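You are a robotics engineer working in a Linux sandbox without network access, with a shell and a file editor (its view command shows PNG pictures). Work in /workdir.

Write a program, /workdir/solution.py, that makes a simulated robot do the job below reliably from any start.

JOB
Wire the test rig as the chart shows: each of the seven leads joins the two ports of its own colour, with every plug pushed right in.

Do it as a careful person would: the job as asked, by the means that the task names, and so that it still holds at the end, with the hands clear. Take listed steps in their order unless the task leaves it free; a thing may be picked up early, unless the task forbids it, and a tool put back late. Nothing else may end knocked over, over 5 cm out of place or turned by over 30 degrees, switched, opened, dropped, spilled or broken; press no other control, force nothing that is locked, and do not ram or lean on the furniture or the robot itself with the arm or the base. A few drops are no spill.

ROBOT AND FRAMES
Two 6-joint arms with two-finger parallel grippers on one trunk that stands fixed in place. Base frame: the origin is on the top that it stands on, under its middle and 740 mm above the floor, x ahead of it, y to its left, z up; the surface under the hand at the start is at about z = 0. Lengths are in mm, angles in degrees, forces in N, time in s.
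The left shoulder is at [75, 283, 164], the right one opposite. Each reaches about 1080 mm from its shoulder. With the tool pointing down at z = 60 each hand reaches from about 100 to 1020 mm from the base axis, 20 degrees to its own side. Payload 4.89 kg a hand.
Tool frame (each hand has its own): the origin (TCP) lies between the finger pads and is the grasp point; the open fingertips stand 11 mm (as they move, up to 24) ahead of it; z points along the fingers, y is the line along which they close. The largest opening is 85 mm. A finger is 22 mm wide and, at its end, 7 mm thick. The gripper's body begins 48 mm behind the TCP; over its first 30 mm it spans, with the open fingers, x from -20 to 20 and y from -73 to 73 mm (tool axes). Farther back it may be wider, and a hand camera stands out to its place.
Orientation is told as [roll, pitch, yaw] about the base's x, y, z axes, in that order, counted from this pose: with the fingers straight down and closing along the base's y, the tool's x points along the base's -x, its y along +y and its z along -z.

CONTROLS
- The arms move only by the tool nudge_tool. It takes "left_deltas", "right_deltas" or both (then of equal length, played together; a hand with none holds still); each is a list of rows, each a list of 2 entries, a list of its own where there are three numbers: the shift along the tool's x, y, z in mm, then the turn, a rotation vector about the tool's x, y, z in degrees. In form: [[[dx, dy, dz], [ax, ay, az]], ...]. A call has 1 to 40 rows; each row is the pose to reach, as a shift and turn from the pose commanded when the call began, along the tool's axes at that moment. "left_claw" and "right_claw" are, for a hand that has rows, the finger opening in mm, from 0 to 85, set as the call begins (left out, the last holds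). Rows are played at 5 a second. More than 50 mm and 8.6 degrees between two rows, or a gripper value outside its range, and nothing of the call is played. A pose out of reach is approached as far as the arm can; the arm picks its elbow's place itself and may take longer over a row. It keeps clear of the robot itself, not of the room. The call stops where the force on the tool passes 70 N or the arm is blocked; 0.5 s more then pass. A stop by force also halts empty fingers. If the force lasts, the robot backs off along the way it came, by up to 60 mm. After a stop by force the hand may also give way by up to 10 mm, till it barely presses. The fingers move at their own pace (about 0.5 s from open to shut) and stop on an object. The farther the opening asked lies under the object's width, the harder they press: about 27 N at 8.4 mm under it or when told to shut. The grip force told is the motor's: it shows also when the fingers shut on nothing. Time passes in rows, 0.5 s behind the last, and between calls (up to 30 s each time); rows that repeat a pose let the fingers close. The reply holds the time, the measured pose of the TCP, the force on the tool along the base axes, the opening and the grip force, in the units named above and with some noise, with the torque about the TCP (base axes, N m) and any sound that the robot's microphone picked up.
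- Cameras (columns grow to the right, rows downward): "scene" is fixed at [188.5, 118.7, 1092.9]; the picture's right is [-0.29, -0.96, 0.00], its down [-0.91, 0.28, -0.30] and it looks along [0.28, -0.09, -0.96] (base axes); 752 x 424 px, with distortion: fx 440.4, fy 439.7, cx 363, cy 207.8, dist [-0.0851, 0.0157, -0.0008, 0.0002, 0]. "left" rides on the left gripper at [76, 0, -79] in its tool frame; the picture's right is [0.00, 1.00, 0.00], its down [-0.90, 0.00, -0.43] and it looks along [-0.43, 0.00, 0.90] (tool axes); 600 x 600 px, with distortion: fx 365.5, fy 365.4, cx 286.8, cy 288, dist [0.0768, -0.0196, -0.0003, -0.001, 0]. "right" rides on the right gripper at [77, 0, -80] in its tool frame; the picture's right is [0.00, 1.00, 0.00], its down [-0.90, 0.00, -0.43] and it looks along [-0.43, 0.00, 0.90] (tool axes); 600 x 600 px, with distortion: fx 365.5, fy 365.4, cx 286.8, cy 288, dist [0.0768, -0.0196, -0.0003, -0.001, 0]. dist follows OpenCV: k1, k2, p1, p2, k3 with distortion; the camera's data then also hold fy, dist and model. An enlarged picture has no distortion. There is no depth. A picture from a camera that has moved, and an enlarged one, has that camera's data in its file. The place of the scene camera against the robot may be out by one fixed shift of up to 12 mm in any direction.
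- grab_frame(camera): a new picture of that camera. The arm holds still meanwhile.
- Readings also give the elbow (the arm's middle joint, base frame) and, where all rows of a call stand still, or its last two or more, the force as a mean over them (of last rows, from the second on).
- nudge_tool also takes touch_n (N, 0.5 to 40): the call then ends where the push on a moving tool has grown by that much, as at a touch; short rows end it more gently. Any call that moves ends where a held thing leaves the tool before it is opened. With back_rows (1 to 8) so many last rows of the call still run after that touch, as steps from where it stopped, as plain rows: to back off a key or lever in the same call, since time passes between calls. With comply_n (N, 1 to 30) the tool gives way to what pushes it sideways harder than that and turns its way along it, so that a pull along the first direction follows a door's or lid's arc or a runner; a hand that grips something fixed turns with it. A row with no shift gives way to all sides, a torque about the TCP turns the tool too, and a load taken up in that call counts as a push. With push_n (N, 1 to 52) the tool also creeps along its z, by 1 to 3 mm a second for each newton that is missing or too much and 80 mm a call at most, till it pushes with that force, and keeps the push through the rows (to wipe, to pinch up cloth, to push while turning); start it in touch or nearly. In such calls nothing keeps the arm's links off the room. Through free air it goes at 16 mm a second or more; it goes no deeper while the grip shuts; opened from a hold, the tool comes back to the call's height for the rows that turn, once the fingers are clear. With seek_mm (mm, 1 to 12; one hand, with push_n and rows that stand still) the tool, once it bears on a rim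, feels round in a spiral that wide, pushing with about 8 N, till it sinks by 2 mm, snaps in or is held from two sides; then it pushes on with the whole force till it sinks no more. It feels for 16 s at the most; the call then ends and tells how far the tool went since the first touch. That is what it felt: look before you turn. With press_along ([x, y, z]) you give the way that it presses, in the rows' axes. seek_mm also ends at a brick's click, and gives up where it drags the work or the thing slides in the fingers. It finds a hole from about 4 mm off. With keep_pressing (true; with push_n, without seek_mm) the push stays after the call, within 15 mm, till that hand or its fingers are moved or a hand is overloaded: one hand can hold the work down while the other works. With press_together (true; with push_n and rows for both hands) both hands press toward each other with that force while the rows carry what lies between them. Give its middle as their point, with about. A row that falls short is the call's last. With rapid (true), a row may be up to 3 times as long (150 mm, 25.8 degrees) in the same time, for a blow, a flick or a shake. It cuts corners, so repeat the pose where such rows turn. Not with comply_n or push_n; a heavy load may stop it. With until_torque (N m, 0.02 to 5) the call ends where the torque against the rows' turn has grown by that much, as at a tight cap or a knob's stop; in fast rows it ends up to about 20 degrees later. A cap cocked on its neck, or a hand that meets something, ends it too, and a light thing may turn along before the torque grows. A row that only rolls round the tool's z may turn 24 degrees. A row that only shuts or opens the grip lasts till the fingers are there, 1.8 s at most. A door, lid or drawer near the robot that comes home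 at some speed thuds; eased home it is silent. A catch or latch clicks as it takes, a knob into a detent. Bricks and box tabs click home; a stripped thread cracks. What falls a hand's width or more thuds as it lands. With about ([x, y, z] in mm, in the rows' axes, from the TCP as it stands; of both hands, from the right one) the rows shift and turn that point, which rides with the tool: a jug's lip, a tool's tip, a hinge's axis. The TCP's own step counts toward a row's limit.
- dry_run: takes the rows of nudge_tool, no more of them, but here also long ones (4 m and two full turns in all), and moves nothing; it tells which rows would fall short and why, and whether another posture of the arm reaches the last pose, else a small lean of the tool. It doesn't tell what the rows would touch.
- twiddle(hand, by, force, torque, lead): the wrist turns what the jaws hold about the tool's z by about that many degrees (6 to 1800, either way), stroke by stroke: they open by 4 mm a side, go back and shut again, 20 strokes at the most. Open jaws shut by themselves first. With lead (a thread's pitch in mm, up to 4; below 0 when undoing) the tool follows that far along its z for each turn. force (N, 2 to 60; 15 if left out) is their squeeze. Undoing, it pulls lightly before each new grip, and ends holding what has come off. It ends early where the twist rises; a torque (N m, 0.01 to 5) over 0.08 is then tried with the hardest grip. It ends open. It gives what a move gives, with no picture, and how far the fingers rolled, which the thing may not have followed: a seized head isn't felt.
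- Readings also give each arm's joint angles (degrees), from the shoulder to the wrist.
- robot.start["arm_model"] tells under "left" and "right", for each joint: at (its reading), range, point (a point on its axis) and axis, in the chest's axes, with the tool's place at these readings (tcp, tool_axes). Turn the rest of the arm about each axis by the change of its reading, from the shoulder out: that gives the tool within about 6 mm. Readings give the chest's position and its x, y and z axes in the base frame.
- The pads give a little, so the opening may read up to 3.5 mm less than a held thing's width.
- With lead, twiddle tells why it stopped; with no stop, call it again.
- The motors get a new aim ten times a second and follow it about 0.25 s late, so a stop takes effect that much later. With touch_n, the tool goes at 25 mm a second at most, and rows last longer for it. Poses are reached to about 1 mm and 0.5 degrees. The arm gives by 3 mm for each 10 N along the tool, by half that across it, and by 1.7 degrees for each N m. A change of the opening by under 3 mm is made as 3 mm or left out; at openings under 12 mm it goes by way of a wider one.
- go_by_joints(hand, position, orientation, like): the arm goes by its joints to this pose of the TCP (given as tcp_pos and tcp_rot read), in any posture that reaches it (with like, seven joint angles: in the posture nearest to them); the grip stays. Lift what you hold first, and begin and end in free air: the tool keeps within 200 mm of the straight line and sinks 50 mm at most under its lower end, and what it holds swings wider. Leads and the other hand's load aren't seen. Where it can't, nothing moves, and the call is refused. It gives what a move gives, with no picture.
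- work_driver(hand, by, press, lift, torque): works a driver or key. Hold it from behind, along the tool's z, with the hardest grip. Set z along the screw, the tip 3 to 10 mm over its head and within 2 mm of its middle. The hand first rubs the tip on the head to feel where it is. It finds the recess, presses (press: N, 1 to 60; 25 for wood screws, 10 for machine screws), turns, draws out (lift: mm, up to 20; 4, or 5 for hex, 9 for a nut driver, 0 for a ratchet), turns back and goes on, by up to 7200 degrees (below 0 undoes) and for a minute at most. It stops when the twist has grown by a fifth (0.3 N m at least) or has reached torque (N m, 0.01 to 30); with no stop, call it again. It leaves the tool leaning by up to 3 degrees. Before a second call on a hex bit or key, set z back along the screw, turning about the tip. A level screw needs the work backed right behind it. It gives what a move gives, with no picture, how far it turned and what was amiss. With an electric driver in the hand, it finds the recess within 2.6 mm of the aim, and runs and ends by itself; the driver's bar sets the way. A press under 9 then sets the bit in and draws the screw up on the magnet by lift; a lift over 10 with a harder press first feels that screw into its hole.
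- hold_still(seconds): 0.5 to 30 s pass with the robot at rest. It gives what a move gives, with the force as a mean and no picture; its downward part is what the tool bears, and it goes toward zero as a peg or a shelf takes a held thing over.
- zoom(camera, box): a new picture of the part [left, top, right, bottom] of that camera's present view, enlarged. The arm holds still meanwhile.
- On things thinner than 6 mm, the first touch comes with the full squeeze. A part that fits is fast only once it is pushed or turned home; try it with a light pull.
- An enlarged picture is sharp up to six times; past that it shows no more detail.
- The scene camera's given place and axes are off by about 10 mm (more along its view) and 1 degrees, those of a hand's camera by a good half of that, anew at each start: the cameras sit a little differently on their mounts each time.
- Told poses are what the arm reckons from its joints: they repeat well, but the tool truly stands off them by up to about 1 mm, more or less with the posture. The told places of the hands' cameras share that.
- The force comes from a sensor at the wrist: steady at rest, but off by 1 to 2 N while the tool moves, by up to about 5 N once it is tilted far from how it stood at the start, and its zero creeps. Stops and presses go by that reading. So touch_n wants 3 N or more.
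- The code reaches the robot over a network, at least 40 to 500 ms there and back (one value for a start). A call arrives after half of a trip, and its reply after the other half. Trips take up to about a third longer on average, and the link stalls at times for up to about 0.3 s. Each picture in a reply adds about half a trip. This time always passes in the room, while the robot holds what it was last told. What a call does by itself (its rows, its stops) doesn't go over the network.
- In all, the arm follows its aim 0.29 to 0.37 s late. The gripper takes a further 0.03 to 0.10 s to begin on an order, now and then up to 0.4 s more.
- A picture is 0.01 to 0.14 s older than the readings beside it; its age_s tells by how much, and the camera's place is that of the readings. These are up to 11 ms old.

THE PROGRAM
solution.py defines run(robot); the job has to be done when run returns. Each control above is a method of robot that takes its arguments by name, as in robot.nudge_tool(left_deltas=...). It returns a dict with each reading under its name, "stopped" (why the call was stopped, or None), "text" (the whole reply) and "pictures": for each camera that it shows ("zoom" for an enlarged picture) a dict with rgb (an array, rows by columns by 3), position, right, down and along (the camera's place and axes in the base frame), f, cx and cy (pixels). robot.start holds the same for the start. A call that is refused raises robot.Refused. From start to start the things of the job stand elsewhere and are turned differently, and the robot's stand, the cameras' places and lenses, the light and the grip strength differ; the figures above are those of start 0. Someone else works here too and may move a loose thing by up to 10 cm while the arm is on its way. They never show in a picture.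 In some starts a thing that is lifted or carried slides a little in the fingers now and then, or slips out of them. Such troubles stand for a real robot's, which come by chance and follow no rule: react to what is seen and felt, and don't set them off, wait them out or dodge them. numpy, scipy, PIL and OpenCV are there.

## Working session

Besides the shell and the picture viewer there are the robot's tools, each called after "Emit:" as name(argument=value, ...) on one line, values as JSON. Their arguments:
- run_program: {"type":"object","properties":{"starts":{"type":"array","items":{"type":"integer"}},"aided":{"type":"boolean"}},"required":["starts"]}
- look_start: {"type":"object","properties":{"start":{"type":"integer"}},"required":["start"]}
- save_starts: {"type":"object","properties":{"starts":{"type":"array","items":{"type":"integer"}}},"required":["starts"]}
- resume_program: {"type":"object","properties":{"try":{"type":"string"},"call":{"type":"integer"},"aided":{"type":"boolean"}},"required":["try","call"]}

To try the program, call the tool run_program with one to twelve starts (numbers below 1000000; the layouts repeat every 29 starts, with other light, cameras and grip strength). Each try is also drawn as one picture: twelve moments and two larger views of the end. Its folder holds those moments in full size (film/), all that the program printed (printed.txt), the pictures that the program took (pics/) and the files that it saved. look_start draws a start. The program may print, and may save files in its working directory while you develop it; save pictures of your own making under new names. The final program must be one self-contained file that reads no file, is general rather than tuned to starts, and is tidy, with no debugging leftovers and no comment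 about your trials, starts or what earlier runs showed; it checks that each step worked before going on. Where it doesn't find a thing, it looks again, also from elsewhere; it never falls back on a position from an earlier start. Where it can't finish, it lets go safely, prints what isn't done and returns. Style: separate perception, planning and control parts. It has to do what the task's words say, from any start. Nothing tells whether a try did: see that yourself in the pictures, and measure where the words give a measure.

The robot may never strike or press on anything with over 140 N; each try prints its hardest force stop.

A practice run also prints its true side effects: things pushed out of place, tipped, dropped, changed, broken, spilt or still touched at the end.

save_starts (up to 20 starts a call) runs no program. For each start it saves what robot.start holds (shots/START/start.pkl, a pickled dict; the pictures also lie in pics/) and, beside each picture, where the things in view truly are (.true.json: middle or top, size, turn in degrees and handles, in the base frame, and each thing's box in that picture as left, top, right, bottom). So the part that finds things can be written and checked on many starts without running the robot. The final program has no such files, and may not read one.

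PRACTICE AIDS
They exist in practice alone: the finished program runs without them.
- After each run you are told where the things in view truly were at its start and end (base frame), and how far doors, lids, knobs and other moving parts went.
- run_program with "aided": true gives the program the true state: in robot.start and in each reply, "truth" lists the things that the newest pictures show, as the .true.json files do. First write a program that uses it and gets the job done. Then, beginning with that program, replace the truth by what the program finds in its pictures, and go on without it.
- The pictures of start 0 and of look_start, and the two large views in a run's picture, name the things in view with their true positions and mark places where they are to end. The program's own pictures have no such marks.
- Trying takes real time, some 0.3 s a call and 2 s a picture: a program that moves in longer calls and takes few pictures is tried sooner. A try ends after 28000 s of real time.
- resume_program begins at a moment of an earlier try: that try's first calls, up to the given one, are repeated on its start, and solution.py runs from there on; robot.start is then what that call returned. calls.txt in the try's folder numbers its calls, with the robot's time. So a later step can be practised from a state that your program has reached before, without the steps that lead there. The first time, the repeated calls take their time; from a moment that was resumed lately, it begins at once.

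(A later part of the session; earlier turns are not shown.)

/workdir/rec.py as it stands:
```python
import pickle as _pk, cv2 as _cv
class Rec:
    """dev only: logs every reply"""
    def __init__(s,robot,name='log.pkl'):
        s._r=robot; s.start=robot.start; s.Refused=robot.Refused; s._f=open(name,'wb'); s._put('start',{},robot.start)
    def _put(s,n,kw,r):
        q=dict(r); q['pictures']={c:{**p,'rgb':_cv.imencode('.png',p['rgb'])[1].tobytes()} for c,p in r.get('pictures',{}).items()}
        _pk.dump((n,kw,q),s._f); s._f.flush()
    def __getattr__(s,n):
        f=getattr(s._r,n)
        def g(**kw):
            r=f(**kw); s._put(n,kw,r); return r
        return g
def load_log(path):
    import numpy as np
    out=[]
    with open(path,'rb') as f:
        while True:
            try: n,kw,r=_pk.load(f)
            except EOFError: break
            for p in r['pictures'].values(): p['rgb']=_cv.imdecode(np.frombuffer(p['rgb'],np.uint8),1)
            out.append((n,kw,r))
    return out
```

View /workdir/v/a.png

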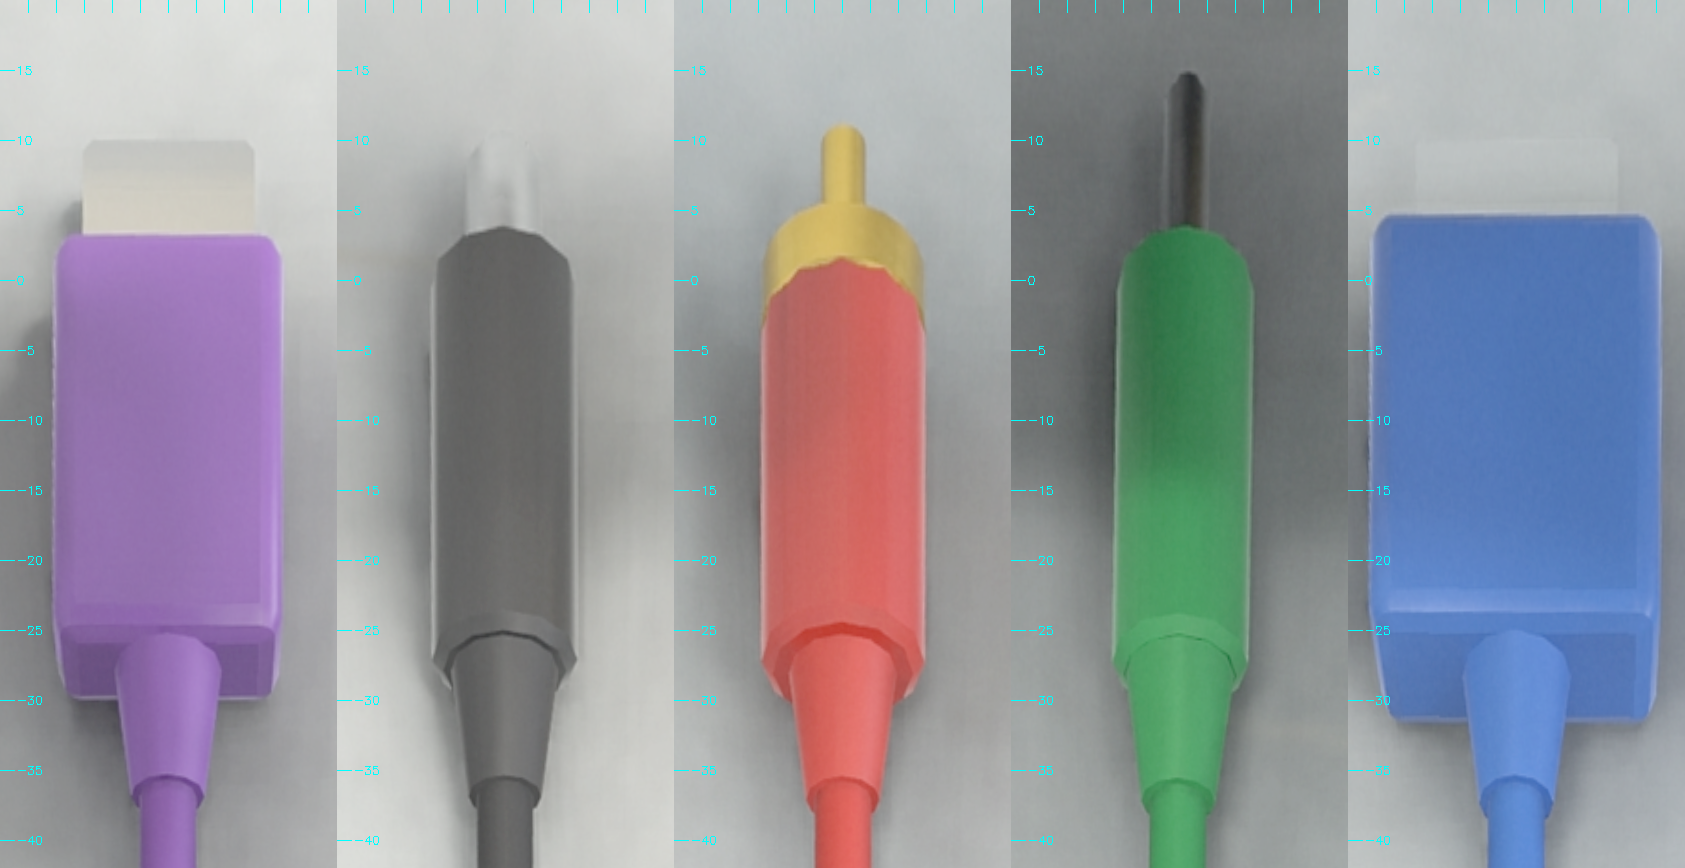

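```bash
cd /workdir && ls && wc -l src/*.py && cat build.py && cat src/10_base.py src/20_view.py
```

```text
build.py
core.py
exp1.py
exp2.py
exp3.py
exp4.py
lib0.py
lib1.py
mont.py
pics
rec.py
runs
shots
solution.py
src
start0
t1.py
t2.py
t3.py
t4.py
t5.py
t6.py
t7.py
t8.py
v
  100 src/10_base.py
  192 src/20_view.py
  151 src/30_table.py
   97 src/35_fit.py
   73 src/40_room.py
   50 src/50_plan.py
  124 src/60_control.py
   53 src/70_ports.py
   13 src/80_work.py
   74 src/90_run.py
  927 total
import sys,glob
dev=sys.argv[1:] 
src=''.join(open(f).read() for f in sorted(glob.glob('src/*.py')))
open('core.py','w').write(src)
if dev:
    src+='\n'+open('rec.py').read()
    for d in dev:
        if d!='rec': src+='\n'+open(d).read()
    src+='\n_run=run\ndef run(robot):\n    _run(Rec(robot))\n'
open('solution.py','w').write(src)
"""Wire the test rig: push both plugs of each lead into the two ports of its colour.

Lengths are in mm, angles in degrees and forces in N; places are in the base frame.
"""
from dataclasses import dataclass, field

import cv2
import numpy as np
from scipy import ndimage
from scipy.optimize import least_squares
from scipy.spatial.transform import Rotation


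# =============================================================================
# The parts, the hand, and geometry
# =============================================================================

@dataclass(frozen=True)
class Kind:
    """A kind of plug: a boot, a body and a pin, one behind the other."""
    width: float
    height: float
    pin_width: float
    pin_height: float
    pin_length: float
    collar: float = 0.0             # length of the metal ring that ends the body
    overhead: float = 102.0         # height of the devices round its ports

    @property
    def flat(self):
        return self.width > self.height


PHONO = Kind(11.5, 11.5, 3.2, 3.2, 9.7, collar=4.0)
KINDS = {
    "purple": Kind(16.0, 9.0, 12.0, 4.5, 9.0),
    "black": Kind(10.0, 10.0, 5.5, 5.5, 9.0),
    "yellow": PHONO,
    "white": PHONO,
    "red": PHONO,
    "blue": Kind(20.0, 10.0, 14.0, 4.5, 9.0, overhead=160.0),
    "green": Kind(9.0, 9.0, 3.5, 3.5, 14.0, overhead=132.0),
}
BODY, BOOT, CORD = 28.0, 9.0, 4.0   # body length, boot length, cord thickness
BOOT_WIDTHS = (5.2, 7.6)            # at the cord and at the body
PATCH = (28.0, 24.0)                # the coloured patch round a port
PORT_HEIGHT = 42.0                  # roughly; it only guides the search
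HUES = {"red": 5, "yellow": 50, "green": 130, "blue": 220, "purple": 275}

SERVES = {"left": ("purple", "black", "yellow", "white"), "right": ("red", "blue", "green")}
OUTWARD = {"left": 1.0, "right": -1.0}
FINGER_TIP = 24.0                   # ahead of the TCP, at small openings
FINGER_HALF = 11.0                  # half a finger's width
FINGER_THICK = 7.0
LENS = np.array([77.0, 0.0, -80.0])           # the hand camera, in the tool frame
LENS_AXIS = np.array([-0.43, 0.0, 0.903])

ARM_FOOT = np.array([60.0, 420.0, 164.0])     # the left arm's first joint, at shoulder height
UPPER_ARM, FOREARM = 425.0, 392.0
WRIST = (127.0, 100.0, 242.0)       # the links from the forearm's end to the TCP
TOOL_OFFSET = 134.0                 # of the tool from the first joint's plane, toward the other arm
HOME_LANE = ARM_FOOT[1] - TOOL_OFFSET         # at this y the arm takes up the least room sideways
SIDE_ROOM = 208.0                   # free beyond the outermost ports, up to the wall and the rack
RIG_HEIGHT = 160.0

UP = np.array([0.0, 0.0, 1.0])


def from_rpy(rpy):
    """The tool's axes for a reading of roll, pitch and yaw."""
    return Rotation.from_euler("xyz", rpy, degrees=True).as_matrix() @ np.diag([-1.0, 1.0, -1.0])


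def attitude(tilt=0.0, yaw=0.0, roll=0.0):
    """Tool axes with the fingers pointing down and, by tilt, ahead along yaw."""
    return from_rpy([roll, -tilt, yaw])


def turn(rotvec):
    return Rotation.from_rotvec(rotvec, degrees=True).as_matrix()


def turn_between(axes, other):
    """The rotation vector, in the first frame, that leads to the second."""
    return Rotation.from_matrix(axes.T @ other).as_rotvec(degrees=True)


def heading(yaw):
    yaw = np.radians(yaw)
    return np.stack([np.cos(yaw), np.sin(yaw), np.zeros_like(yaw)], -1)


def wrap(angle):
    return (angle + 180.0) % 360.0 - 180.0


def ramp(value, low, high):
    return np.clip((value - low) / (high - low), 0.0, 1.0)


# =============================================================================
# Perception: cameras and ports
# =============================================================================

class View:
    """A picture with the pose of its camera, corrected for how the camera sits on its mount."""

    def __init__(self, picture, mount, fingers=()):
        self.rgb = picture["rgb"]
        self.fingers = fingers
        self.told_place = np.array(picture["position"], float)
        told = np.array([picture["right"], picture["down"], picture["along"]], float).T
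        self.told_axes = Rotation.from_matrix(told).as_matrix()
        self.focal = np.array([picture["f"], picture.get("fy", picture["f"])], float)
        self.centre = np.array([picture["cx"], picture["cy"]], float) - 0.5
        self.dist = picture.get("dist", np.zeros(5))
        self.remount(mount)

    def remount(self, mount):
        self.place = self.told_place + self.told_axes @ mount[:3]
        self.axes = self.told_axes @ turn(mount[3:])

    def project(self, points):
        local = (np.asarray(points, float) - self.place) @ self.axes
        depth = np.maximum(local[..., 2], 1.0)
        x, y = local[..., 0] / depth, local[..., 1] / depth
        k1, k2, p1, p2, k3 = self.dist
        r2 = np.minimum(x * x + y * y, 2.0)
        gain = 1 + r2 * (k1 + r2 * (k2 + r2 * k3))
        bent = np.stack([x * gain + 2 * p1 * x * y + p2 * (r2 + 2 * x * x),
                         y * gain + 2 * p2 * x * y + p1 * (r2 + 2 * y * y)], -1)
        return bent * self.focal + self.centre

    def sample(self, grid):
        """The colours at a two-dimensional grid of points, and which of them are in the picture."""
        pixels = self.project(grid).astype(np.float32)
        inside = np.all((pixels >= 1) & (pixels <= np.array(self.rgb.shape[1::-1]) - 2), -1)
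        colours = cv2.remap(self.rgb, pixels, None, cv2.INTER_LINEAR, borderMode=cv2.BORDER_REPLICATE)
        return colours.astype(np.float32), inside

    def behind_fingers(self, grid):
        mask = np.zeros(self.rgb.shape[:2], np.uint8)
        for corners in self.fingers:
            cv2.fillConvexPoly(mask, cv2.convexHull(self.project(corners).astype(np.int32)), 1)
        return cv2.remap(mask, self.project(grid).astype(np.float32), None, cv2.INTER_NEAREST) > 0


def plane_grid(origin, down, across, rows, columns):
    """Points of a plane: rows are offsets along down, columns offsets along across."""
    return (np.asarray(origin, float) + np.multiply.outer(rows, down)[:, None]
            + np.multiply.outer(columns, across)[None, :])


def steps(half, step):
    count = int(round(half / step))
    return np.arange(-count, count + 1) * step


def peak_offset(before, at, after):
    """Where a parabola through three neighbouring values has its top, in steps from the middle."""
    return float(np.clip(0.5 * (before - after) / min(before - 2 * at + after, -1e-9), -1, 1))


def hue_and_saturation(rgb):
    hsv = cv2.cvtColor(np.asarray(rgb, np.float32).reshape(-1, 1, 3), cv2.COLOR_RGB2HSV)
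    return hsv[:, 0, 0].reshape(rgb.shape[:-1]), hsv[:, 0, 1].reshape(rgb.shape[:-1])


def framed_holes(view, face_x):
    """Points of the upright plane at face_x that look like a rectangle with a hole in its middle."""
    step = 0.5
    grid = plane_grid([face_x, view.place[1], PORT_HEIGHT], UP, heading(90.0), steps(40, step), steps(300, step))
    image, inside = view.sample(grid)
    image = np.sqrt(cv2.GaussianBlur(image, (0, 0), 1.0))
    inside = cv2.erode(inside.astype(np.uint8), np.ones((7, 7))) > 0
    upright = np.linalg.norm(cv2.Sobel(image, -1, 1, 0), axis=2) * inside
    level = np.linalg.norm(cv2.Sobel(image, -1, 0, 1), axis=2) * inside
    hole = 2 * cv2.blur(np.hypot(upright, level), (17, 17))
    side_edges = cv2.dilate(np.maximum(upright - level, 0), np.ones((1, 5)))
    top_edges = cv2.dilate(np.maximum(level - upright, 0), np.ones((5, 1)))
    best = np.zeros(hole.shape, np.float32)
    for scale in 1.08 ** np.arange(-3, 4):
        a, b = (int(round(scale * size / 2 / step)) for size in PATCH)
        sides = cv2.erode(side_edges, np.ones((int(1.3 * b) | 1, 1)))
        tops = cv2.erode(top_edges, np.ones((1, int(1.3 * a) | 1)))
        score = np.min([np.roll(sides, a, 1), np.roll(sides, -a, 1),
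                        np.roll(tops, b, 0), np.roll(tops, -b, 0), hole], 0)
        best = np.maximum(best, cv2.GaussianBlur(score, (0, 0), 1.5))
    return grid[(best == ndimage.maximum_filter(best, 49)) & (best > 1.0)]


def symmetry_centre(view, point):
    """The centre of the point-symmetric pattern near a point of the panel, and how symmetric it is."""
    step = 0.2
    point = np.array(point, float)
    for reach in (15, 4, 4):
        image, inside = view.sample(plane_grid(point, UP, heading(90.0), steps(14.5, step), steps(17, step)))
        image = cv2.GaussianBlur(image, (0, 0), 1) - cv2.GaussianBlur(image, (0, 0), 8)
        turned = np.ascontiguousarray(image[::-1, ::-1][reach:-reach, reach:-reach])
        match = cv2.matchTemplate(image, turned, cv2.TM_CCOEFF_NORMED)
        row, column = np.add(np.unravel_index(match[1:-1, 1:-1].argmax(), (2 * reach - 1,) * 2), 1)
        point[1] += (column - reach + peak_offset(*match[row, column - 1:column + 2])) * step / 2
        point[2] += (row - reach + peak_offset(*match[row - 1:row + 2, column])) * step / 2
    return point, match.max() * inside.all()


def patch_colour(view, point):
    """The name of the colour above and below a port's hole."""
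    rows = np.array([-8.0, -7.0, -6.0, 6.0, 7.0, 8.0])
    colours, _ = view.sample(plane_grid(point, UP, heading(90.0), rows, steps(9, 1.0)))
    table = np.median(view.rgb[:len(view.rgb) // 3].reshape(-1, 3), 0) + 1.0
    colour = np.median(colours.reshape(-1, 3), 0) / table
    hue, saturation = hue_and_saturation(colour)
    if saturation > 0.35:
        return min(HUES, key=lambda name: abs(wrap(hue - HUES[name])))
    return "white" if colour.mean() > 0.6 else "black"


def ports_in(view, face_x):
    """The colours and centres of the ports that a picture shows, if the rig's face is at face_x."""
    centres = [symmetry_centre(view, guess) for guess in framed_holes(view, face_x)]
    return [(patch_colour(view, point), point) for point, symmetry in centres if symmetry > 0.8]


@dataclass(eq=False)
class Port:
    colour: str
    place: np.ndarray
    sightings: list = field(default_factory=list)       # pairs of a view and a pixel


class PortMap:
    """The ports as one hand's camera sees them, solved together with that camera's mount."""

    def __init__(self):
        self.face_x = None
        self.mount = np.zeros(6)
        self.views = []
        self.ports = []

    def add(self, view):
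        self.views.append(view)
        faces = [self.face_x] if self.ports else view.place[0] + 100.0 * 1.12 ** np.arange(13)
        for colour, point in max((ports_in(view, face_x) for face_x in faces), key=len):
            known = [p for p in self.ports if p.colour == colour and abs(p.place[1] - point[1]) < 45]
            if not known:
                known = [Port(colour, point)]
                self.ports += known
            known[0].sightings.append((view, view.project(point)))
        if self.ports:
            self.solve()

    def solve(self):
        seen = {view: [] for view in self.views}
        for index, port in enumerate(self.ports):
            for view, pixel in port.sightings:
                seen[view].append((index, *pixel))
        seen = {view: np.array(rows) for view, rows in seen.items() if rows}

        def errors(unknowns):
            mount, places = unknowns[:6], unknowns[6:].reshape(-1, 3)
            parts = [mount / [8, 8, 12, 1, 1, 1], (places[:, 0] - places[:, 0].mean()) / 20,
                     [(places[:, 2].mean() - PORT_HEIGHT) / 10]]
            for view, rows in seen.items():
                view.remount(mount)
                parts.append((view.project(places[rows[:, 0].astype(int)]) - rows[:, 1:]).ravel() / 0.4)
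            return np.concatenate(parts)

        start = np.concatenate([self.mount] + [port.place for port in self.ports])
        result = least_squares(errors, start, loss="soft_l1", f_scale=2.0, x_scale="jac", max_nfev=60)
        self.mount = result.x[:6]
        for port, place in zip(self.ports, result.x[6:].reshape(-1, 3)):
            port.place = place
        self.face_x = float(np.median([port.place[0] for port in self.ports]))
        self.error = float(np.sqrt(np.mean(result.fun[7 + len(self.ports):] ** 2))) * 0.4

    def of_colour(self, colour):
        """The two ports of a colour that were seen most often, the left one first."""
        ports = sorted((p for p in self.ports if p.colour == colour), key=lambda p: -len(p.sightings))
        return sorted(ports[:2], key=lambda p: -p.place[1])

    def lacks(self, colours, sightings):
        """The colours that don't have two ports which were seen so often."""
        return [colour for colour in colours
                if sum(len(port.sightings) >= sightings for port in self.of_colour(colour)) < 2]

    def yaw(self):
        """The direction in which the plugs go in."""
        places = np.array([port.place for port in self.ports if len(port.sightings) > 1])
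        return float(-np.degrees(np.arctan(np.polyfit(places[:, 1], places[:, 0], 1)[0])))
```

```bash
cd /workdir && cat src/30_table.py src/35_fit.py
```

```text
# =============================================================================
# Perception: the leads on the table
# =============================================================================

@dataclass(eq=False)
class Plug:
    """A plug: the middle of its body's front end, and the direction in which it points."""
    colour: str
    front: np.ndarray
    yaw: float
    score: float = 1.0

    @property
    def kind(self):
        return KINDS[self.colour]

    def at(self, ahead):
        return self.front + ahead * heading(self.yaw)


def disc(radius):
    return cv2.getStructuringElement(cv2.MORPH_ELLIPSE, (2 * radius + 1,) * 2)


def blobs(strength, low, high, edge=0.35):
    """The patches whose peak strength lies above low to high, each out to where it has faded."""
    peak = cv2.dilate(strength.astype(np.float32), disc(3)) + 1e-6
    return ramp(strength / peak, edge, edge + 0.3) * ramp(peak, low, high)


def lead_colours(image, valid):
    """How much each cell of a top view looks like each lead, going by the table's colour round it."""
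    rows, columns = image.shape[:2]
    nearest = ndimage.distance_transform_edt(~valid, return_distances=False, return_indices=True)
    filled = np.where(valid[..., None], image, cv2.blur(image, (9, 9))[tuple(nearest)])
    padded = np.pad(filled.astype(np.uint8), ((30, 30), (30, 30), (0, 0)), mode="reflect")
    table = cv2.medianBlur(padded, 61)[30:30 + rows, 30:30 + columns].astype(np.float32) + 4.0
    ratio = (cv2.GaussianBlur(image, (0, 0), 0.5) + 4.0) / table
    hue, saturation = hue_and_saturation(ratio)
    chroma = saturation * np.sqrt(ratio.max(2))
    nearest_hue = np.abs(wrap(hue[..., None] - np.array(list(HUES.values())))).argmin(2)
    shares = {name: blobs(chroma * (nearest_hue == index), 0.19, 0.27) for index, name in enumerate(HUES)}
    grey = 1.0 - np.minimum(sum(shares.values()), 1.0)
    light = ratio.mean(2)
    headroom = np.clip(256.0 / table.mean(2) - 1.0, 0.06, 0.3)
    shine = grey * np.maximum(light - 1.0, 0.0) / headroom
    crisp = (shine > 0.5) * (light - cv2.GaussianBlur(light, (0, 0), 2.0)) / headroom
    shares["white"] = blobs(shine, 0.55, 0.75, 0.2) * ramp(cv2.dilate(crisp, disc(5)), 0.15, 0.25)
    dark = grey * (1.0 - light)
    shares["black"] = cv2.morphologyEx(ramp(dark, 0.38, 0.52) * ramp(cv2.dilate(dark, disc(5)), 0.56, 0.64),
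                                       cv2.MORPH_CLOSE, disc(2))
    return {name: (share * valid).astype(np.float32) for name, share in shares.items()}


def plug_template(kind, width):
    """Weights over a plug's surroundings, in mm cells: plus on its colour, minus where that ends."""
    along, across = np.meshgrid(np.arange(-48.0, 22.0), np.abs(steps(width / 2 + 4.0, 1.0)), indexing="ij")
    body = (along > -BODY) & (along < -kind.collar)
    behind = along < -BODY
    regions = ((1.0, body & (across < 2.5)),
               (2.0, body & (across > 2.5) & (across < width / 2 - 0.2)),
               (0.5, behind & (across < 2.5)),
               (-1.0, body & (across > width / 2 + 0.2)),
               (-0.7, behind & (across > 3.5) & (across < width / 2 + 1)),
               (-0.7, (along > 0) & (along < 6) & (across > 2.5) & (across < width / 2 + 1)),
               (-0.7, (along > kind.pin_length + 1) & (across < 2.5)))
    weights = sum(weight * region / region.sum() for weight, region in regions)
    return (weights / np.abs(weights).sum()).astype(np.float32)


class TopView:
    """A level plane, pieced together from pictures, each cell from the camera most nearly above it."""

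    def __init__(self, views, corner, far_corner, height=4.0):
        self.origin = np.array([corner[0], corner[1], height])
        counts = np.subtract(far_corner[:2], corner[:2]).astype(int)
        grid = plane_grid(self.origin, heading(0.0), heading(90.0), *map(np.arange, counts))
        self.shares = {name: np.zeros(counts, np.float32) for name in KINDS}
        slant = np.full(counts, np.inf)
        for view in views:
            image, inside = view.sample(grid)
            valid = inside & ~view.behind_fingers(grid)
            if not valid.any():
                continue
            part = ndimage.find_objects(valid.astype(np.uint8))[0]
            offset = np.linalg.norm(grid[part][..., :2] - view.place[:2], axis=2)
            better = valid[part] & (offset < slant[part])
            slant[part][better] = offset[better]
            for name, share in lead_colours(image[part], valid[part]).items():
                self.shares[name][part][better] = share[better]
        self.seen = np.isfinite(slant).astype(np.float32)
        self.taken = np.minimum(sum(self.shares.values()), 1.0)

    def read(self, layer, points):
        """The values of a layer at a two-dimensional grid of points."""
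        cells = (points[..., 1::-1] - self.origin[1::-1]).astype(np.float32)
        return cv2.remap(layer, cells, None, cv2.INTER_LINEAR)

    def evidence(self, colour):
        """Plus one for the colour, minus one for the bare table, zero where something may cover it."""
        return self.shares[colour] - (1.0 - self.taken) * self.seen

    def match(self, colour, middle, yaws, reach, width=None):
        """The plug that fits best with its body near a point."""
        kind = KINDS[colour]
        template = plug_template(kind, width or kind.width)
        evidence = self.evidence(colour)
        along = np.arange(-48.0 - reach, 22.0 + reach) + BODY / 2
        across = steps(template.shape[1] // 2 + reach, 1.0)
        fits = np.array([cv2.matchTemplate(
            self.read(evidence, plane_grid(middle, heading(yaw), heading(yaw + 90.0), along, across)),
            template, cv2.TM_CCORR) for yaw in yaws])
        i, j, k = np.add(np.unravel_index(fits[1:-1, 1:-1, 1:-1].argmax(), np.subtract(fits.shape, 2)), 1)
        yaw = yaws[i] + (yaws[1] - yaws[0]) * peak_offset(*fits[i - 1:i + 2, j, k])
        front = (middle + (j - reach + BODY / 2 + peak_offset(*fits[i, j - 1:j + 2, k])) * heading(yaw)
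                 + (k - reach + peak_offset(*fits[i, j, k - 1:k + 2])) * heading(yaw + 90.0))
        return Plug(colour, np.array([*front[:2], kind.height / 2]), float(wrap(yaw)), float(fits[i, j, k]))

    def refine(self, plug, reach=4):
        return self.match(plug.colour, plug.at(-BODY / 2), plug.yaw + steps(10, 2.0), reach)

    def plugs(self, colour):
        """The plugs of a colour that lie on this plane, the clearest first."""
        thick = cv2.GaussianBlur(self.shares[colour], (0, 0), 4.0)
        rows, columns = np.nonzero((thick == ndimage.maximum_filter(thick, 17)) & (thick > 0.42))
        strongest = np.argsort(-thick[rows, columns])[:12]
        found = [self.refine(self.match(colour, self.origin + [rows[i], columns[i], 0.0], steps(190, 10.0), 11))
                 for i in strongest]
        plugs = []
        for plug in sorted(found, key=lambda plug: -plug.score):
            if plug.score > 0.4 and all(np.linalg.norm(plug.at(-14) - other.at(-14)) > 9 for other in plugs):
                plugs.append(plug)
        return plugs

    def trace_cord(self, plug, length, step=4.0):
        """Points along the cord behind a plug, each with the direction that leads to the plug."""
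        evidence = cv2.GaussianBlur(self.evidence(plug.colour), (0, 0), 1.0)
        point, yaw, trace = plug.at(-BODY - BOOT), plug.yaw, []
        bends = steps(30, 3.0)
        for _ in range(int(length / step)):
            rays = point - heading(yaw + bends)[:, None] * np.arange(2.0, 15.0, 2.0)[None, :, None]
            fits = self.read(evidence, rays).mean(1)
            best = np.argmax(fits - 0.2 * (bends / 30) ** 2)
            if fits[best] < -0.3:
                break
            yaw += bends[best]
            point = point - step * heading(yaw)
            trace.append((point, yaw))
        return trace


# =============================================================================
# Perception: a plug from close by
# =============================================================================

def plug_parts(kind):
    """Cord, boot, body, collar and pin in the plug's own frame, each as sections from the rear on."""
    def section(x, width, height, flat=False):
        angles = np.radians(np.arange(0, 360, 15) + 7.5)
        y, z = np.cos(angles), np.sin(angles)
        if flat:
            return np.column_stack([np.full(24, x), np.sign(y) * (width / 2 - 0.7) + 0.7 * y,
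                                    np.sign(z) * (height / 2 - 0.7) + 0.7 * z])
        return np.column_stack([np.full(24, x), y * width / 2, z * height / 2])

    rear = -BODY - BOOT
    body = [section(x, kind.width - inset, kind.height - inset, kind.flat)
            for x, inset in ((-BODY, 0.7), (-BODY + 0.7, 0.0), (-kind.collar - 0.7, 0.0), (-kind.collar, 1.2))]
    collar = [section(x, kind.width - 0.8, kind.height - 0.8) for x in (-kind.collar, 0.0)]
    return ([[section(x, CORD, CORD) for x in (rear - 25.0, rear)],
             [section(x, size, size) for x, size in zip((rear, -BODY), BOOT_WIDTHS)], body]
            + [collar] * bool(kind.collar)
            + [[section(x, kind.pin_width, kind.pin_height, kind.flat) for x in (0.0, kind.pin_length)]])


def plug_edges(view, kind, front, axes):
    """Points on the plug's edges as seen from behind, in its own frame, with their normals in the picture."""
    points, normals, nearer = [], [], []
    for sections in plug_parts(kind):
        for corners in (sections[0], np.vstack(sections)):
            pixels = view.project(front + corners @ axes.T).astype(np.float32)
            order = cv2.convexHull(pixels, returnPoints=False)[:, 0]
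            ends = np.r_[order, order[0]]
            lengths = np.linalg.norm(np.diff(corners[ends], axis=0), axis=1)
            tangents = np.diff(pixels[ends], axis=0)
            tangents /= np.linalg.norm(tangents, axis=1, keepdims=True) + 1e-9
            run = np.r_[0.0, np.cumsum(np.minimum(lengths, 12.0))]
            for distance in np.arange(0.2, run[-1], 0.6) if nearer else []:
                k = np.searchsorted(run, distance) - 1
                share = (distance - run[k]) / (run[k + 1] - run[k])
                pixel = (1 - share) * pixels[ends[k]] + share * pixels[ends[k + 1]]
                if all(cv2.pointPolygonTest(hull, tuple(map(float, pixel)), True) < -2 for hull in nearer):
                    points.append((1 - share) * corners[ends[k]] + share * corners[ends[k + 1]])
                    normals.append([tangents[k, 1], -tangents[k, 0]])
        nearer.append(pixels[order])
    return np.array(points), np.array(normals)


def nudged(front, axes, change):
    """A plug's pose after a shift along its axes, then a pitch and a yaw about its body's middle."""
    turned = axes @ turn([0.0, *change[3:]])
    return front + axes @ change[:3] + (turned - axes)[:, 0] * BODY / 2, turned


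def fit_plug(view, kind, front, axes, spread):
    """The pose near the given one that lays the plug's edges onto the picture's, and how well it does."""
    image = cv2.GaussianBlur(np.log(view.rgb.astype(np.float32) + 20.0), (0, 0), 1.5)
    slopes = [cv2.Sobel(image, -1, *order) / 8 for order in ((1, 0), (0, 1))]
    scale = view.focal[0] / np.linalg.norm(front - view.place)
    offsets = steps(10.0, 0.05)
    random = np.random.default_rng(0)
    spread, total = np.array(spread, float), np.zeros(5)
    for narrowing in (1.0, 0.25):
        points, normals = plug_edges(view, kind, *nudged(front, axes, total))

        def pixels_after(change):
            place, turned = nudged(front, axes, total + change)
            return view.project(place + points @ turned.T)

        pixels = pixels_after(np.zeros(5))
        rates = np.array([np.sum((pixels_after(unit) - pixels) * normals, 1) for unit in np.eye(5)]) / scale
        lines = (pixels[:, None] + scale * offsets[None, :, None] * normals[:, None]).astype(np.float32)
        along_x, along_y = (cv2.remap(slope, lines, None, cv2.INTER_LINEAR) for slope in slopes)
        edges = np.linalg.norm(along_x * normals[:, None, :1] + along_y * normals[:, None, 1:], axis=2) * scale
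        edges = edges / (edges + 0.5)
        best, reach = np.zeros(5), spread * narrowing
        for blur, count in ((8, 6000), (5, 2000), (3, 1000), (2, 1000), (1, 1000), (1, 1000)):
            smooth = ndimage.gaussian_filter1d(edges, max(blur * narrowing, 1.0), axis=1)
            changes = best + reach * random.standard_normal((count, 5))
            cells = np.clip(np.rint(changes @ rates / 0.05).astype(int) + len(offsets) // 2, 0, len(offsets) - 1)
            fits = smooth[np.arange(len(points)), cells].mean(1)
            scores = fits - 0.004 * np.sum(((total + changes) / spread) ** 2, 1)
            best, quality = changes[scores.argmax()], fits[scores.argmax()]
            reach = np.minimum(reach, [1.0, 1.0, 1.0, 3.0, 3.0]) / 2
        total = total + best
    return (*nudged(front, axes, total), float(quality))


def fit_lying_plug(view, kind, front, axes, spread, table_z):
    """As fit_plug, for a plug whose body rests on the table with its lower end."""
    for narrowing in (1.0, 0.3):
        front, axes, quality = fit_plug(view, kind, front, axes, np.multiply(spread, narrowing))
        ray = front - view.place
        lowest = min(front[2], front[2] - BODY * axes[2, 0]) - kind.height / 2
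        front = front + ray * (table_z - lowest) / ray[2]
    return front, axes, quality
```

```bash
cd /workdir && cat src/40_room.py src/50_plan.py src/60_control.py
```

```text
# =============================================================================
# Planning: room for the arms
# =============================================================================

def arm_joints(side, place, axes):
    """Where the elbow and the forearm's end are for a pose of the tool."""
    outward = OUTWARD[side]
    foot = ARM_FOOT * [1.0, outward, 1.0]
    wrist = place - WRIST[2] * axes[:, 2] - foot
    offset = np.arcsin(min(TOOL_OFFSET / np.hypot(*wrist[:2]), 1.0))
    yaw = np.degrees(np.arctan2(wrist[1], wrist[0]) + outward * offset)
    ahead, left = heading(yaw), heading(yaw + 90.0)
    link = np.cross(axes[:, 2], left)
    end = wrist - WRIST[1] * link / np.linalg.norm(link) + WRIST[0] * outward * left
    span = np.hypot(end @ ahead, end[2])
    bend = np.arccos(np.clip((UPPER_ARM ** 2 + span ** 2 - FOREARM ** 2) / (2 * UPPER_ARM * span), -1, 1))
    rise = np.arctan2(end[2], end @ ahead) + bend
    return foot + UPPER_ARM * (np.cos(rise) * ahead + np.sin(rise) * UP) + (end @ left) * left, foot + end


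def finger_outline(opening, sign):
    """Corner points of one finger with its links, in the tool frame."""
    inner = opening / 2 - 0.5
    levels = [(FINGER_HALF + 1, FINGER_THICK + 2, FINGER_TIP + 1), (FINGER_HALF + 4, 24.0, 5.0), (20.0, 45.0, -40.0)]
    return np.array([[a * x, sign * y, z] for x, thick, z in levels for a in (-1, 1) for y in (inner, inner + thick)])


def hand_outline(opening):
    """Corner points of the fingers, the gripper's body and its camera, in the tool frame."""
    half = opening / 2
    levels = [(0, FINGER_HALF, half + FINGER_THICK, FINGER_TIP), (0, FINGER_HALF, half + 20, 5.0),
              (0, 20, half + 32, -15.0), (0, 20, 73, -48.0), (0, 38, 45, -78.0), (0, 45, 45, -150.0),
              (LENS[0], 25, 25, LENS[2] + 10)]
    return np.array([[middle + a * x, b * y, z] for middle, x, y, z in levels for a in (-1, 1) for b in (-1, 1)])


def camera_on(target, distance, axes):
    """The tool pose that puts the target in the middle of the hand's picture."""
    return target - axes @ (LENS + distance * LENS_AXIS), axes


class Room:
    """What one arm has to keep off: the rig, and the wall or the rack at its side."""

    def __init__(self, side, port_map):
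        self.side, self.map = side, port_map

    def end(self):
        """The y of the outermost port."""
        return max((port.place[1] for port in self.map.ports), key=lambda y: y * OUTWARD[self.side])

    def clears_side(self, place, axes):
        elbow, wrist = arm_joints(self.side, place, axes)
        limit = self.end() * OUTWARD[self.side] + SIDE_ROOM
        if self.side == "left" and elbow[1] + 68.0 > limit:
            return False
        return wrist[1] * OUTWARD[self.side] + 75.0 < limit

    def clears_rig(self, place, axes, opening, height=RIG_HEIGHT):
        points = place + hand_outline(opening) @ axes.T
        return not np.any((points[:, 0] > self.map.face_x - 3.5) & (points[:, 2] < height))

    def nearest_fit(self, place, axes):
        """A pose to look from, shifted toward the home lane as far as the arm needs."""
        place = np.array(place, float)
        lane = HOME_LANE * OUTWARD[self.side] + WRIST[2] * axes[1, 2]
        for y in np.linspace(place[1], lane, 20):
            place[1] = y
            if self.clears_side(place, axes):
                break
        return place, axes


# =============================================================================
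# Planning: where to take hold
# =============================================================================

@dataclass
class Hold:
    """A way to take hold of something that lies on the table."""
    point: np.ndarray               # on the thing's axis, midway between the pads
    yaw: float
    tilt: float
    opening: float
    cost: float = 0.0

    def pose(self, lift=0.0):
        """The tool's pose with the fingertips that far above the table."""
        axes = attitude(self.tilt, self.yaw)
        lean = np.radians(self.tilt)
        height = FINGER_TIP * np.cos(lean) + (FINGER_HALF - 1.0) * abs(np.sin(lean))
        return self.point - axes[:, 2] * (height - self.point[2]) / np.cos(lean) + lift * UP, axes


def clutter(table, point, yaw, width, opening):
    """The area of whatever lies where the fingers come down and close on a thing of that width."""
    across = np.arange(width / 2 + 1.8, opening / 2 + FINGER_THICK + 1.5)
    grid = plane_grid(point, heading(yaw), heading(yaw + 90.0), steps(FINGER_HALF, 1.0), np.r_[-across, across])
    return float(np.sum(table.read(table.taken + 1.0 - table.seen, grid) > 0.5))


def seated_pose(kind, port_place, tilt, setback):
    """The tool's pose once a plug that is held in that way is right in."""
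    hold = Hold(np.array([port_place[0] - setback, port_place[1], kind.height / 2]), 0.0, tilt, kind.width)
    return hold.pose(port_place[2] - kind.height / 2)


def working_holds(room, table, plug, port):
    """The holds on a plug that allow it to be put into the port, the best first."""
    kind, holds = plug.kind, []
    for setback in (16.0, 19.0, 22.0, 25.0, 28.0):
        for gap in (5.0, 3.5, 2.0):
            opening = kind.width + 2 * gap
            area = clutter(table, plug.at(-setback), plug.yaw, kind.width, opening)
            for tilt in (0, 4, 8, 12, 17):
                cost = area + abs(tilt - 12) / 4 + abs(setback - 19) / 2 + (5 - gap)
                hold = Hold(plug.at(-setback), plug.yaw, tilt, opening, cost)
                if (room.clears_rig(*seated_pose(kind, port.place, tilt, setback), opening, kind.overhead)
                        and room.clears_rig(*hold.pose(), opening) and room.clears_side(*hold.pose())):
                    holds.append(hold)
    return sorted(holds, key=lambda hold: hold.cost)


# =============================================================================
# Control: the hands
# =============================================================================

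class Setback(Exception):
    """A step didn't work; the job goes on from a new look."""


class Hand:
    """One arm with its gripper and camera. It keeps track of the pose that was last commanded."""

    def __init__(self, robot, side):
        self.robot, self.side = robot, side
        self.reply = robot.start
        self.aim, self.aim_axes = self.pose()
        self.map = PortMap()
        self.room = Room(side, self.map)
        self.sounds = []

    def pose(self):
        return np.array(self.reply[self.side + "_tcp_pos"], float), from_rpy(self.reply[self.side + "_tcp_rot"])

    @property
    def force(self):
        return np.array(self.reply[self.side + "_contact_force"], float)

    @property
    def opening(self):
        return float(self.reply[self.side + "_gripper_width"])

    def path(self, poses, step):
        """Poses no more than a step apart, from the present aim through the given ones."""
        path = [(self.aim, self.aim_axes)]
        for place, axes in poses:
            start, start_axes = path[-1]
            shift, swing = np.asarray(place, float) - start, turn_between(start_axes, axes)
            count = int(np.ceil(max(np.linalg.norm(shift) / step, np.linalg.norm(swing) / 8.0, 1e-3)))
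            path += [(start + shift * k / count, start_axes @ turn(swing * k / count)) for k in range(1, count + 1)]
        return path[1:]

    def rows(self, path):
        return [[(self.aim_axes.T @ (place - self.aim)).tolist(), turn_between(self.aim_axes, axes).tolist()]
                for place, axes in path]

    def route(self, goal):
        """Poses that lead to the goal without brushing the rig, by a detour in front of it if need be."""
        for stand_off in (0.0, 60.0, 90.0, 120.0):
            poses = [([min(place[0], self.map.face_x - stand_off), *place[1:]], axes)
                     for place, axes in ((self.aim, self.aim_axes), goal) if stand_off] + [goal]
            if all(self.room.clears_rig(place, axes, self.opening) for place, axes in self.path(poses, 15.0)[2:-2]):
                break
        return poses

    def reaches(self, *poses):
        text = self.robot.dry_run(**{self.side + "_deltas": self.rows(poses)})["text"]
        return "fall short" not in text

    def move(self, *poses, step=40.0, opening=None, touch=None):
        """Go through the poses, or hold still. Tells whether the last pose was reached."""
        path = self.path(poses or [(self.aim, self.aim_axes)], step)
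        options = {} if touch is None else {"touch_n": touch}
        if opening is not None:
            options[self.side + "_claw"] = float(opening)
        for first in range(0, len(path), 40):
            part = path[first:first + 40]
            reply = self.robot.nudge_tool(**{self.side + "_deltas": self.rows(part)}, **options)
            if not self.take_in(reply, part):
                return False
        return True

    def take_in(self, reply, path):
        """Bring the aim up to date after a call that played the path."""
        self.reply = reply
        self.sounds += [str(reply["heard"])] if "heard" in reply else []
        place, axes = self.pose()
        if reply["stopped"] and "row's line" in reply["stopped"]:
            fine = self.path(path, 0.1)
            self.aim, self.aim_axes = min(fine, key=lambda pose: np.linalg.norm(pose[0] - place))
            return False
        if reply["stopped"] or self.side + " hand out of reach" in reply["text"]:
            self.aim, self.aim_axes = place, axes
            return False
        self.aim, self.aim_axes = path[-1]
        if np.linalg.norm(self.force) < 5.0:
            share = 1.0 if np.linalg.norm(place - self.aim) > 2.0 else 0.2
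            self.aim = self.aim + share * (place - self.aim)
            self.aim_axes = self.aim_axes @ turn(share * turn_between(self.aim_axes, axes))
        return True

    def view_of(self, picture):
        place, axes = self.pose()
        fingers = [place + finger_outline(self.opening, sign) @ axes.T for sign in (-1, 1)]
        return View(picture, self.map.mount, fingers)

    def look(self):
        return self.view_of(self.robot.grab_frame(camera=self.side)["pictures"][self.side])

    def look_closely(self, point, radius):
        """An enlarged picture of what lies within the radius of a point."""
        picture = self.robot.start["pictures"][self.side]
        place, axes = self.pose()
        start_place = np.array(self.robot.start[self.side + "_tcp_pos"], float)
        start_axes = from_rpy(self.robot.start[self.side + "_tcp_rot"])
        as_at_start = start_place + start_axes @ axes.T @ (point - place)
        view = View(picture, self.map.mount)
        size = view.rgb.shape[0]
        half = np.clip(radius * view.focal[0] / np.linalg.norm(as_at_start - view.place), size / 12, size / 2)
        middle = np.clip(view.project(as_at_start), half, size - half)
        box = [int(v) for v in (*(middle - half), *(middle + half))]
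        return self.view_of(self.robot.zoom(camera=self.side, box=box)["pictures"]["zoom"])


def move_together(goals):
    """Move several hands at once, each through its own poses, with open fingers."""
    paths = {hand: hand.path(poses, 40.0) for hand, poses in goals.items()}
    length = max(len(path) for path in paths.values())
    options = {}
    for hand, path in paths.items():
        options[hand.side + "_deltas"] = hand.rows(path + path[-1:] * (length - len(path)))
        options[hand.side + "_claw"] = 85.0
    reply = next(iter(goals)).robot.nudge_tool(**options)
    return all([hand.take_in(reply, path) for hand, path in paths.items()])
```

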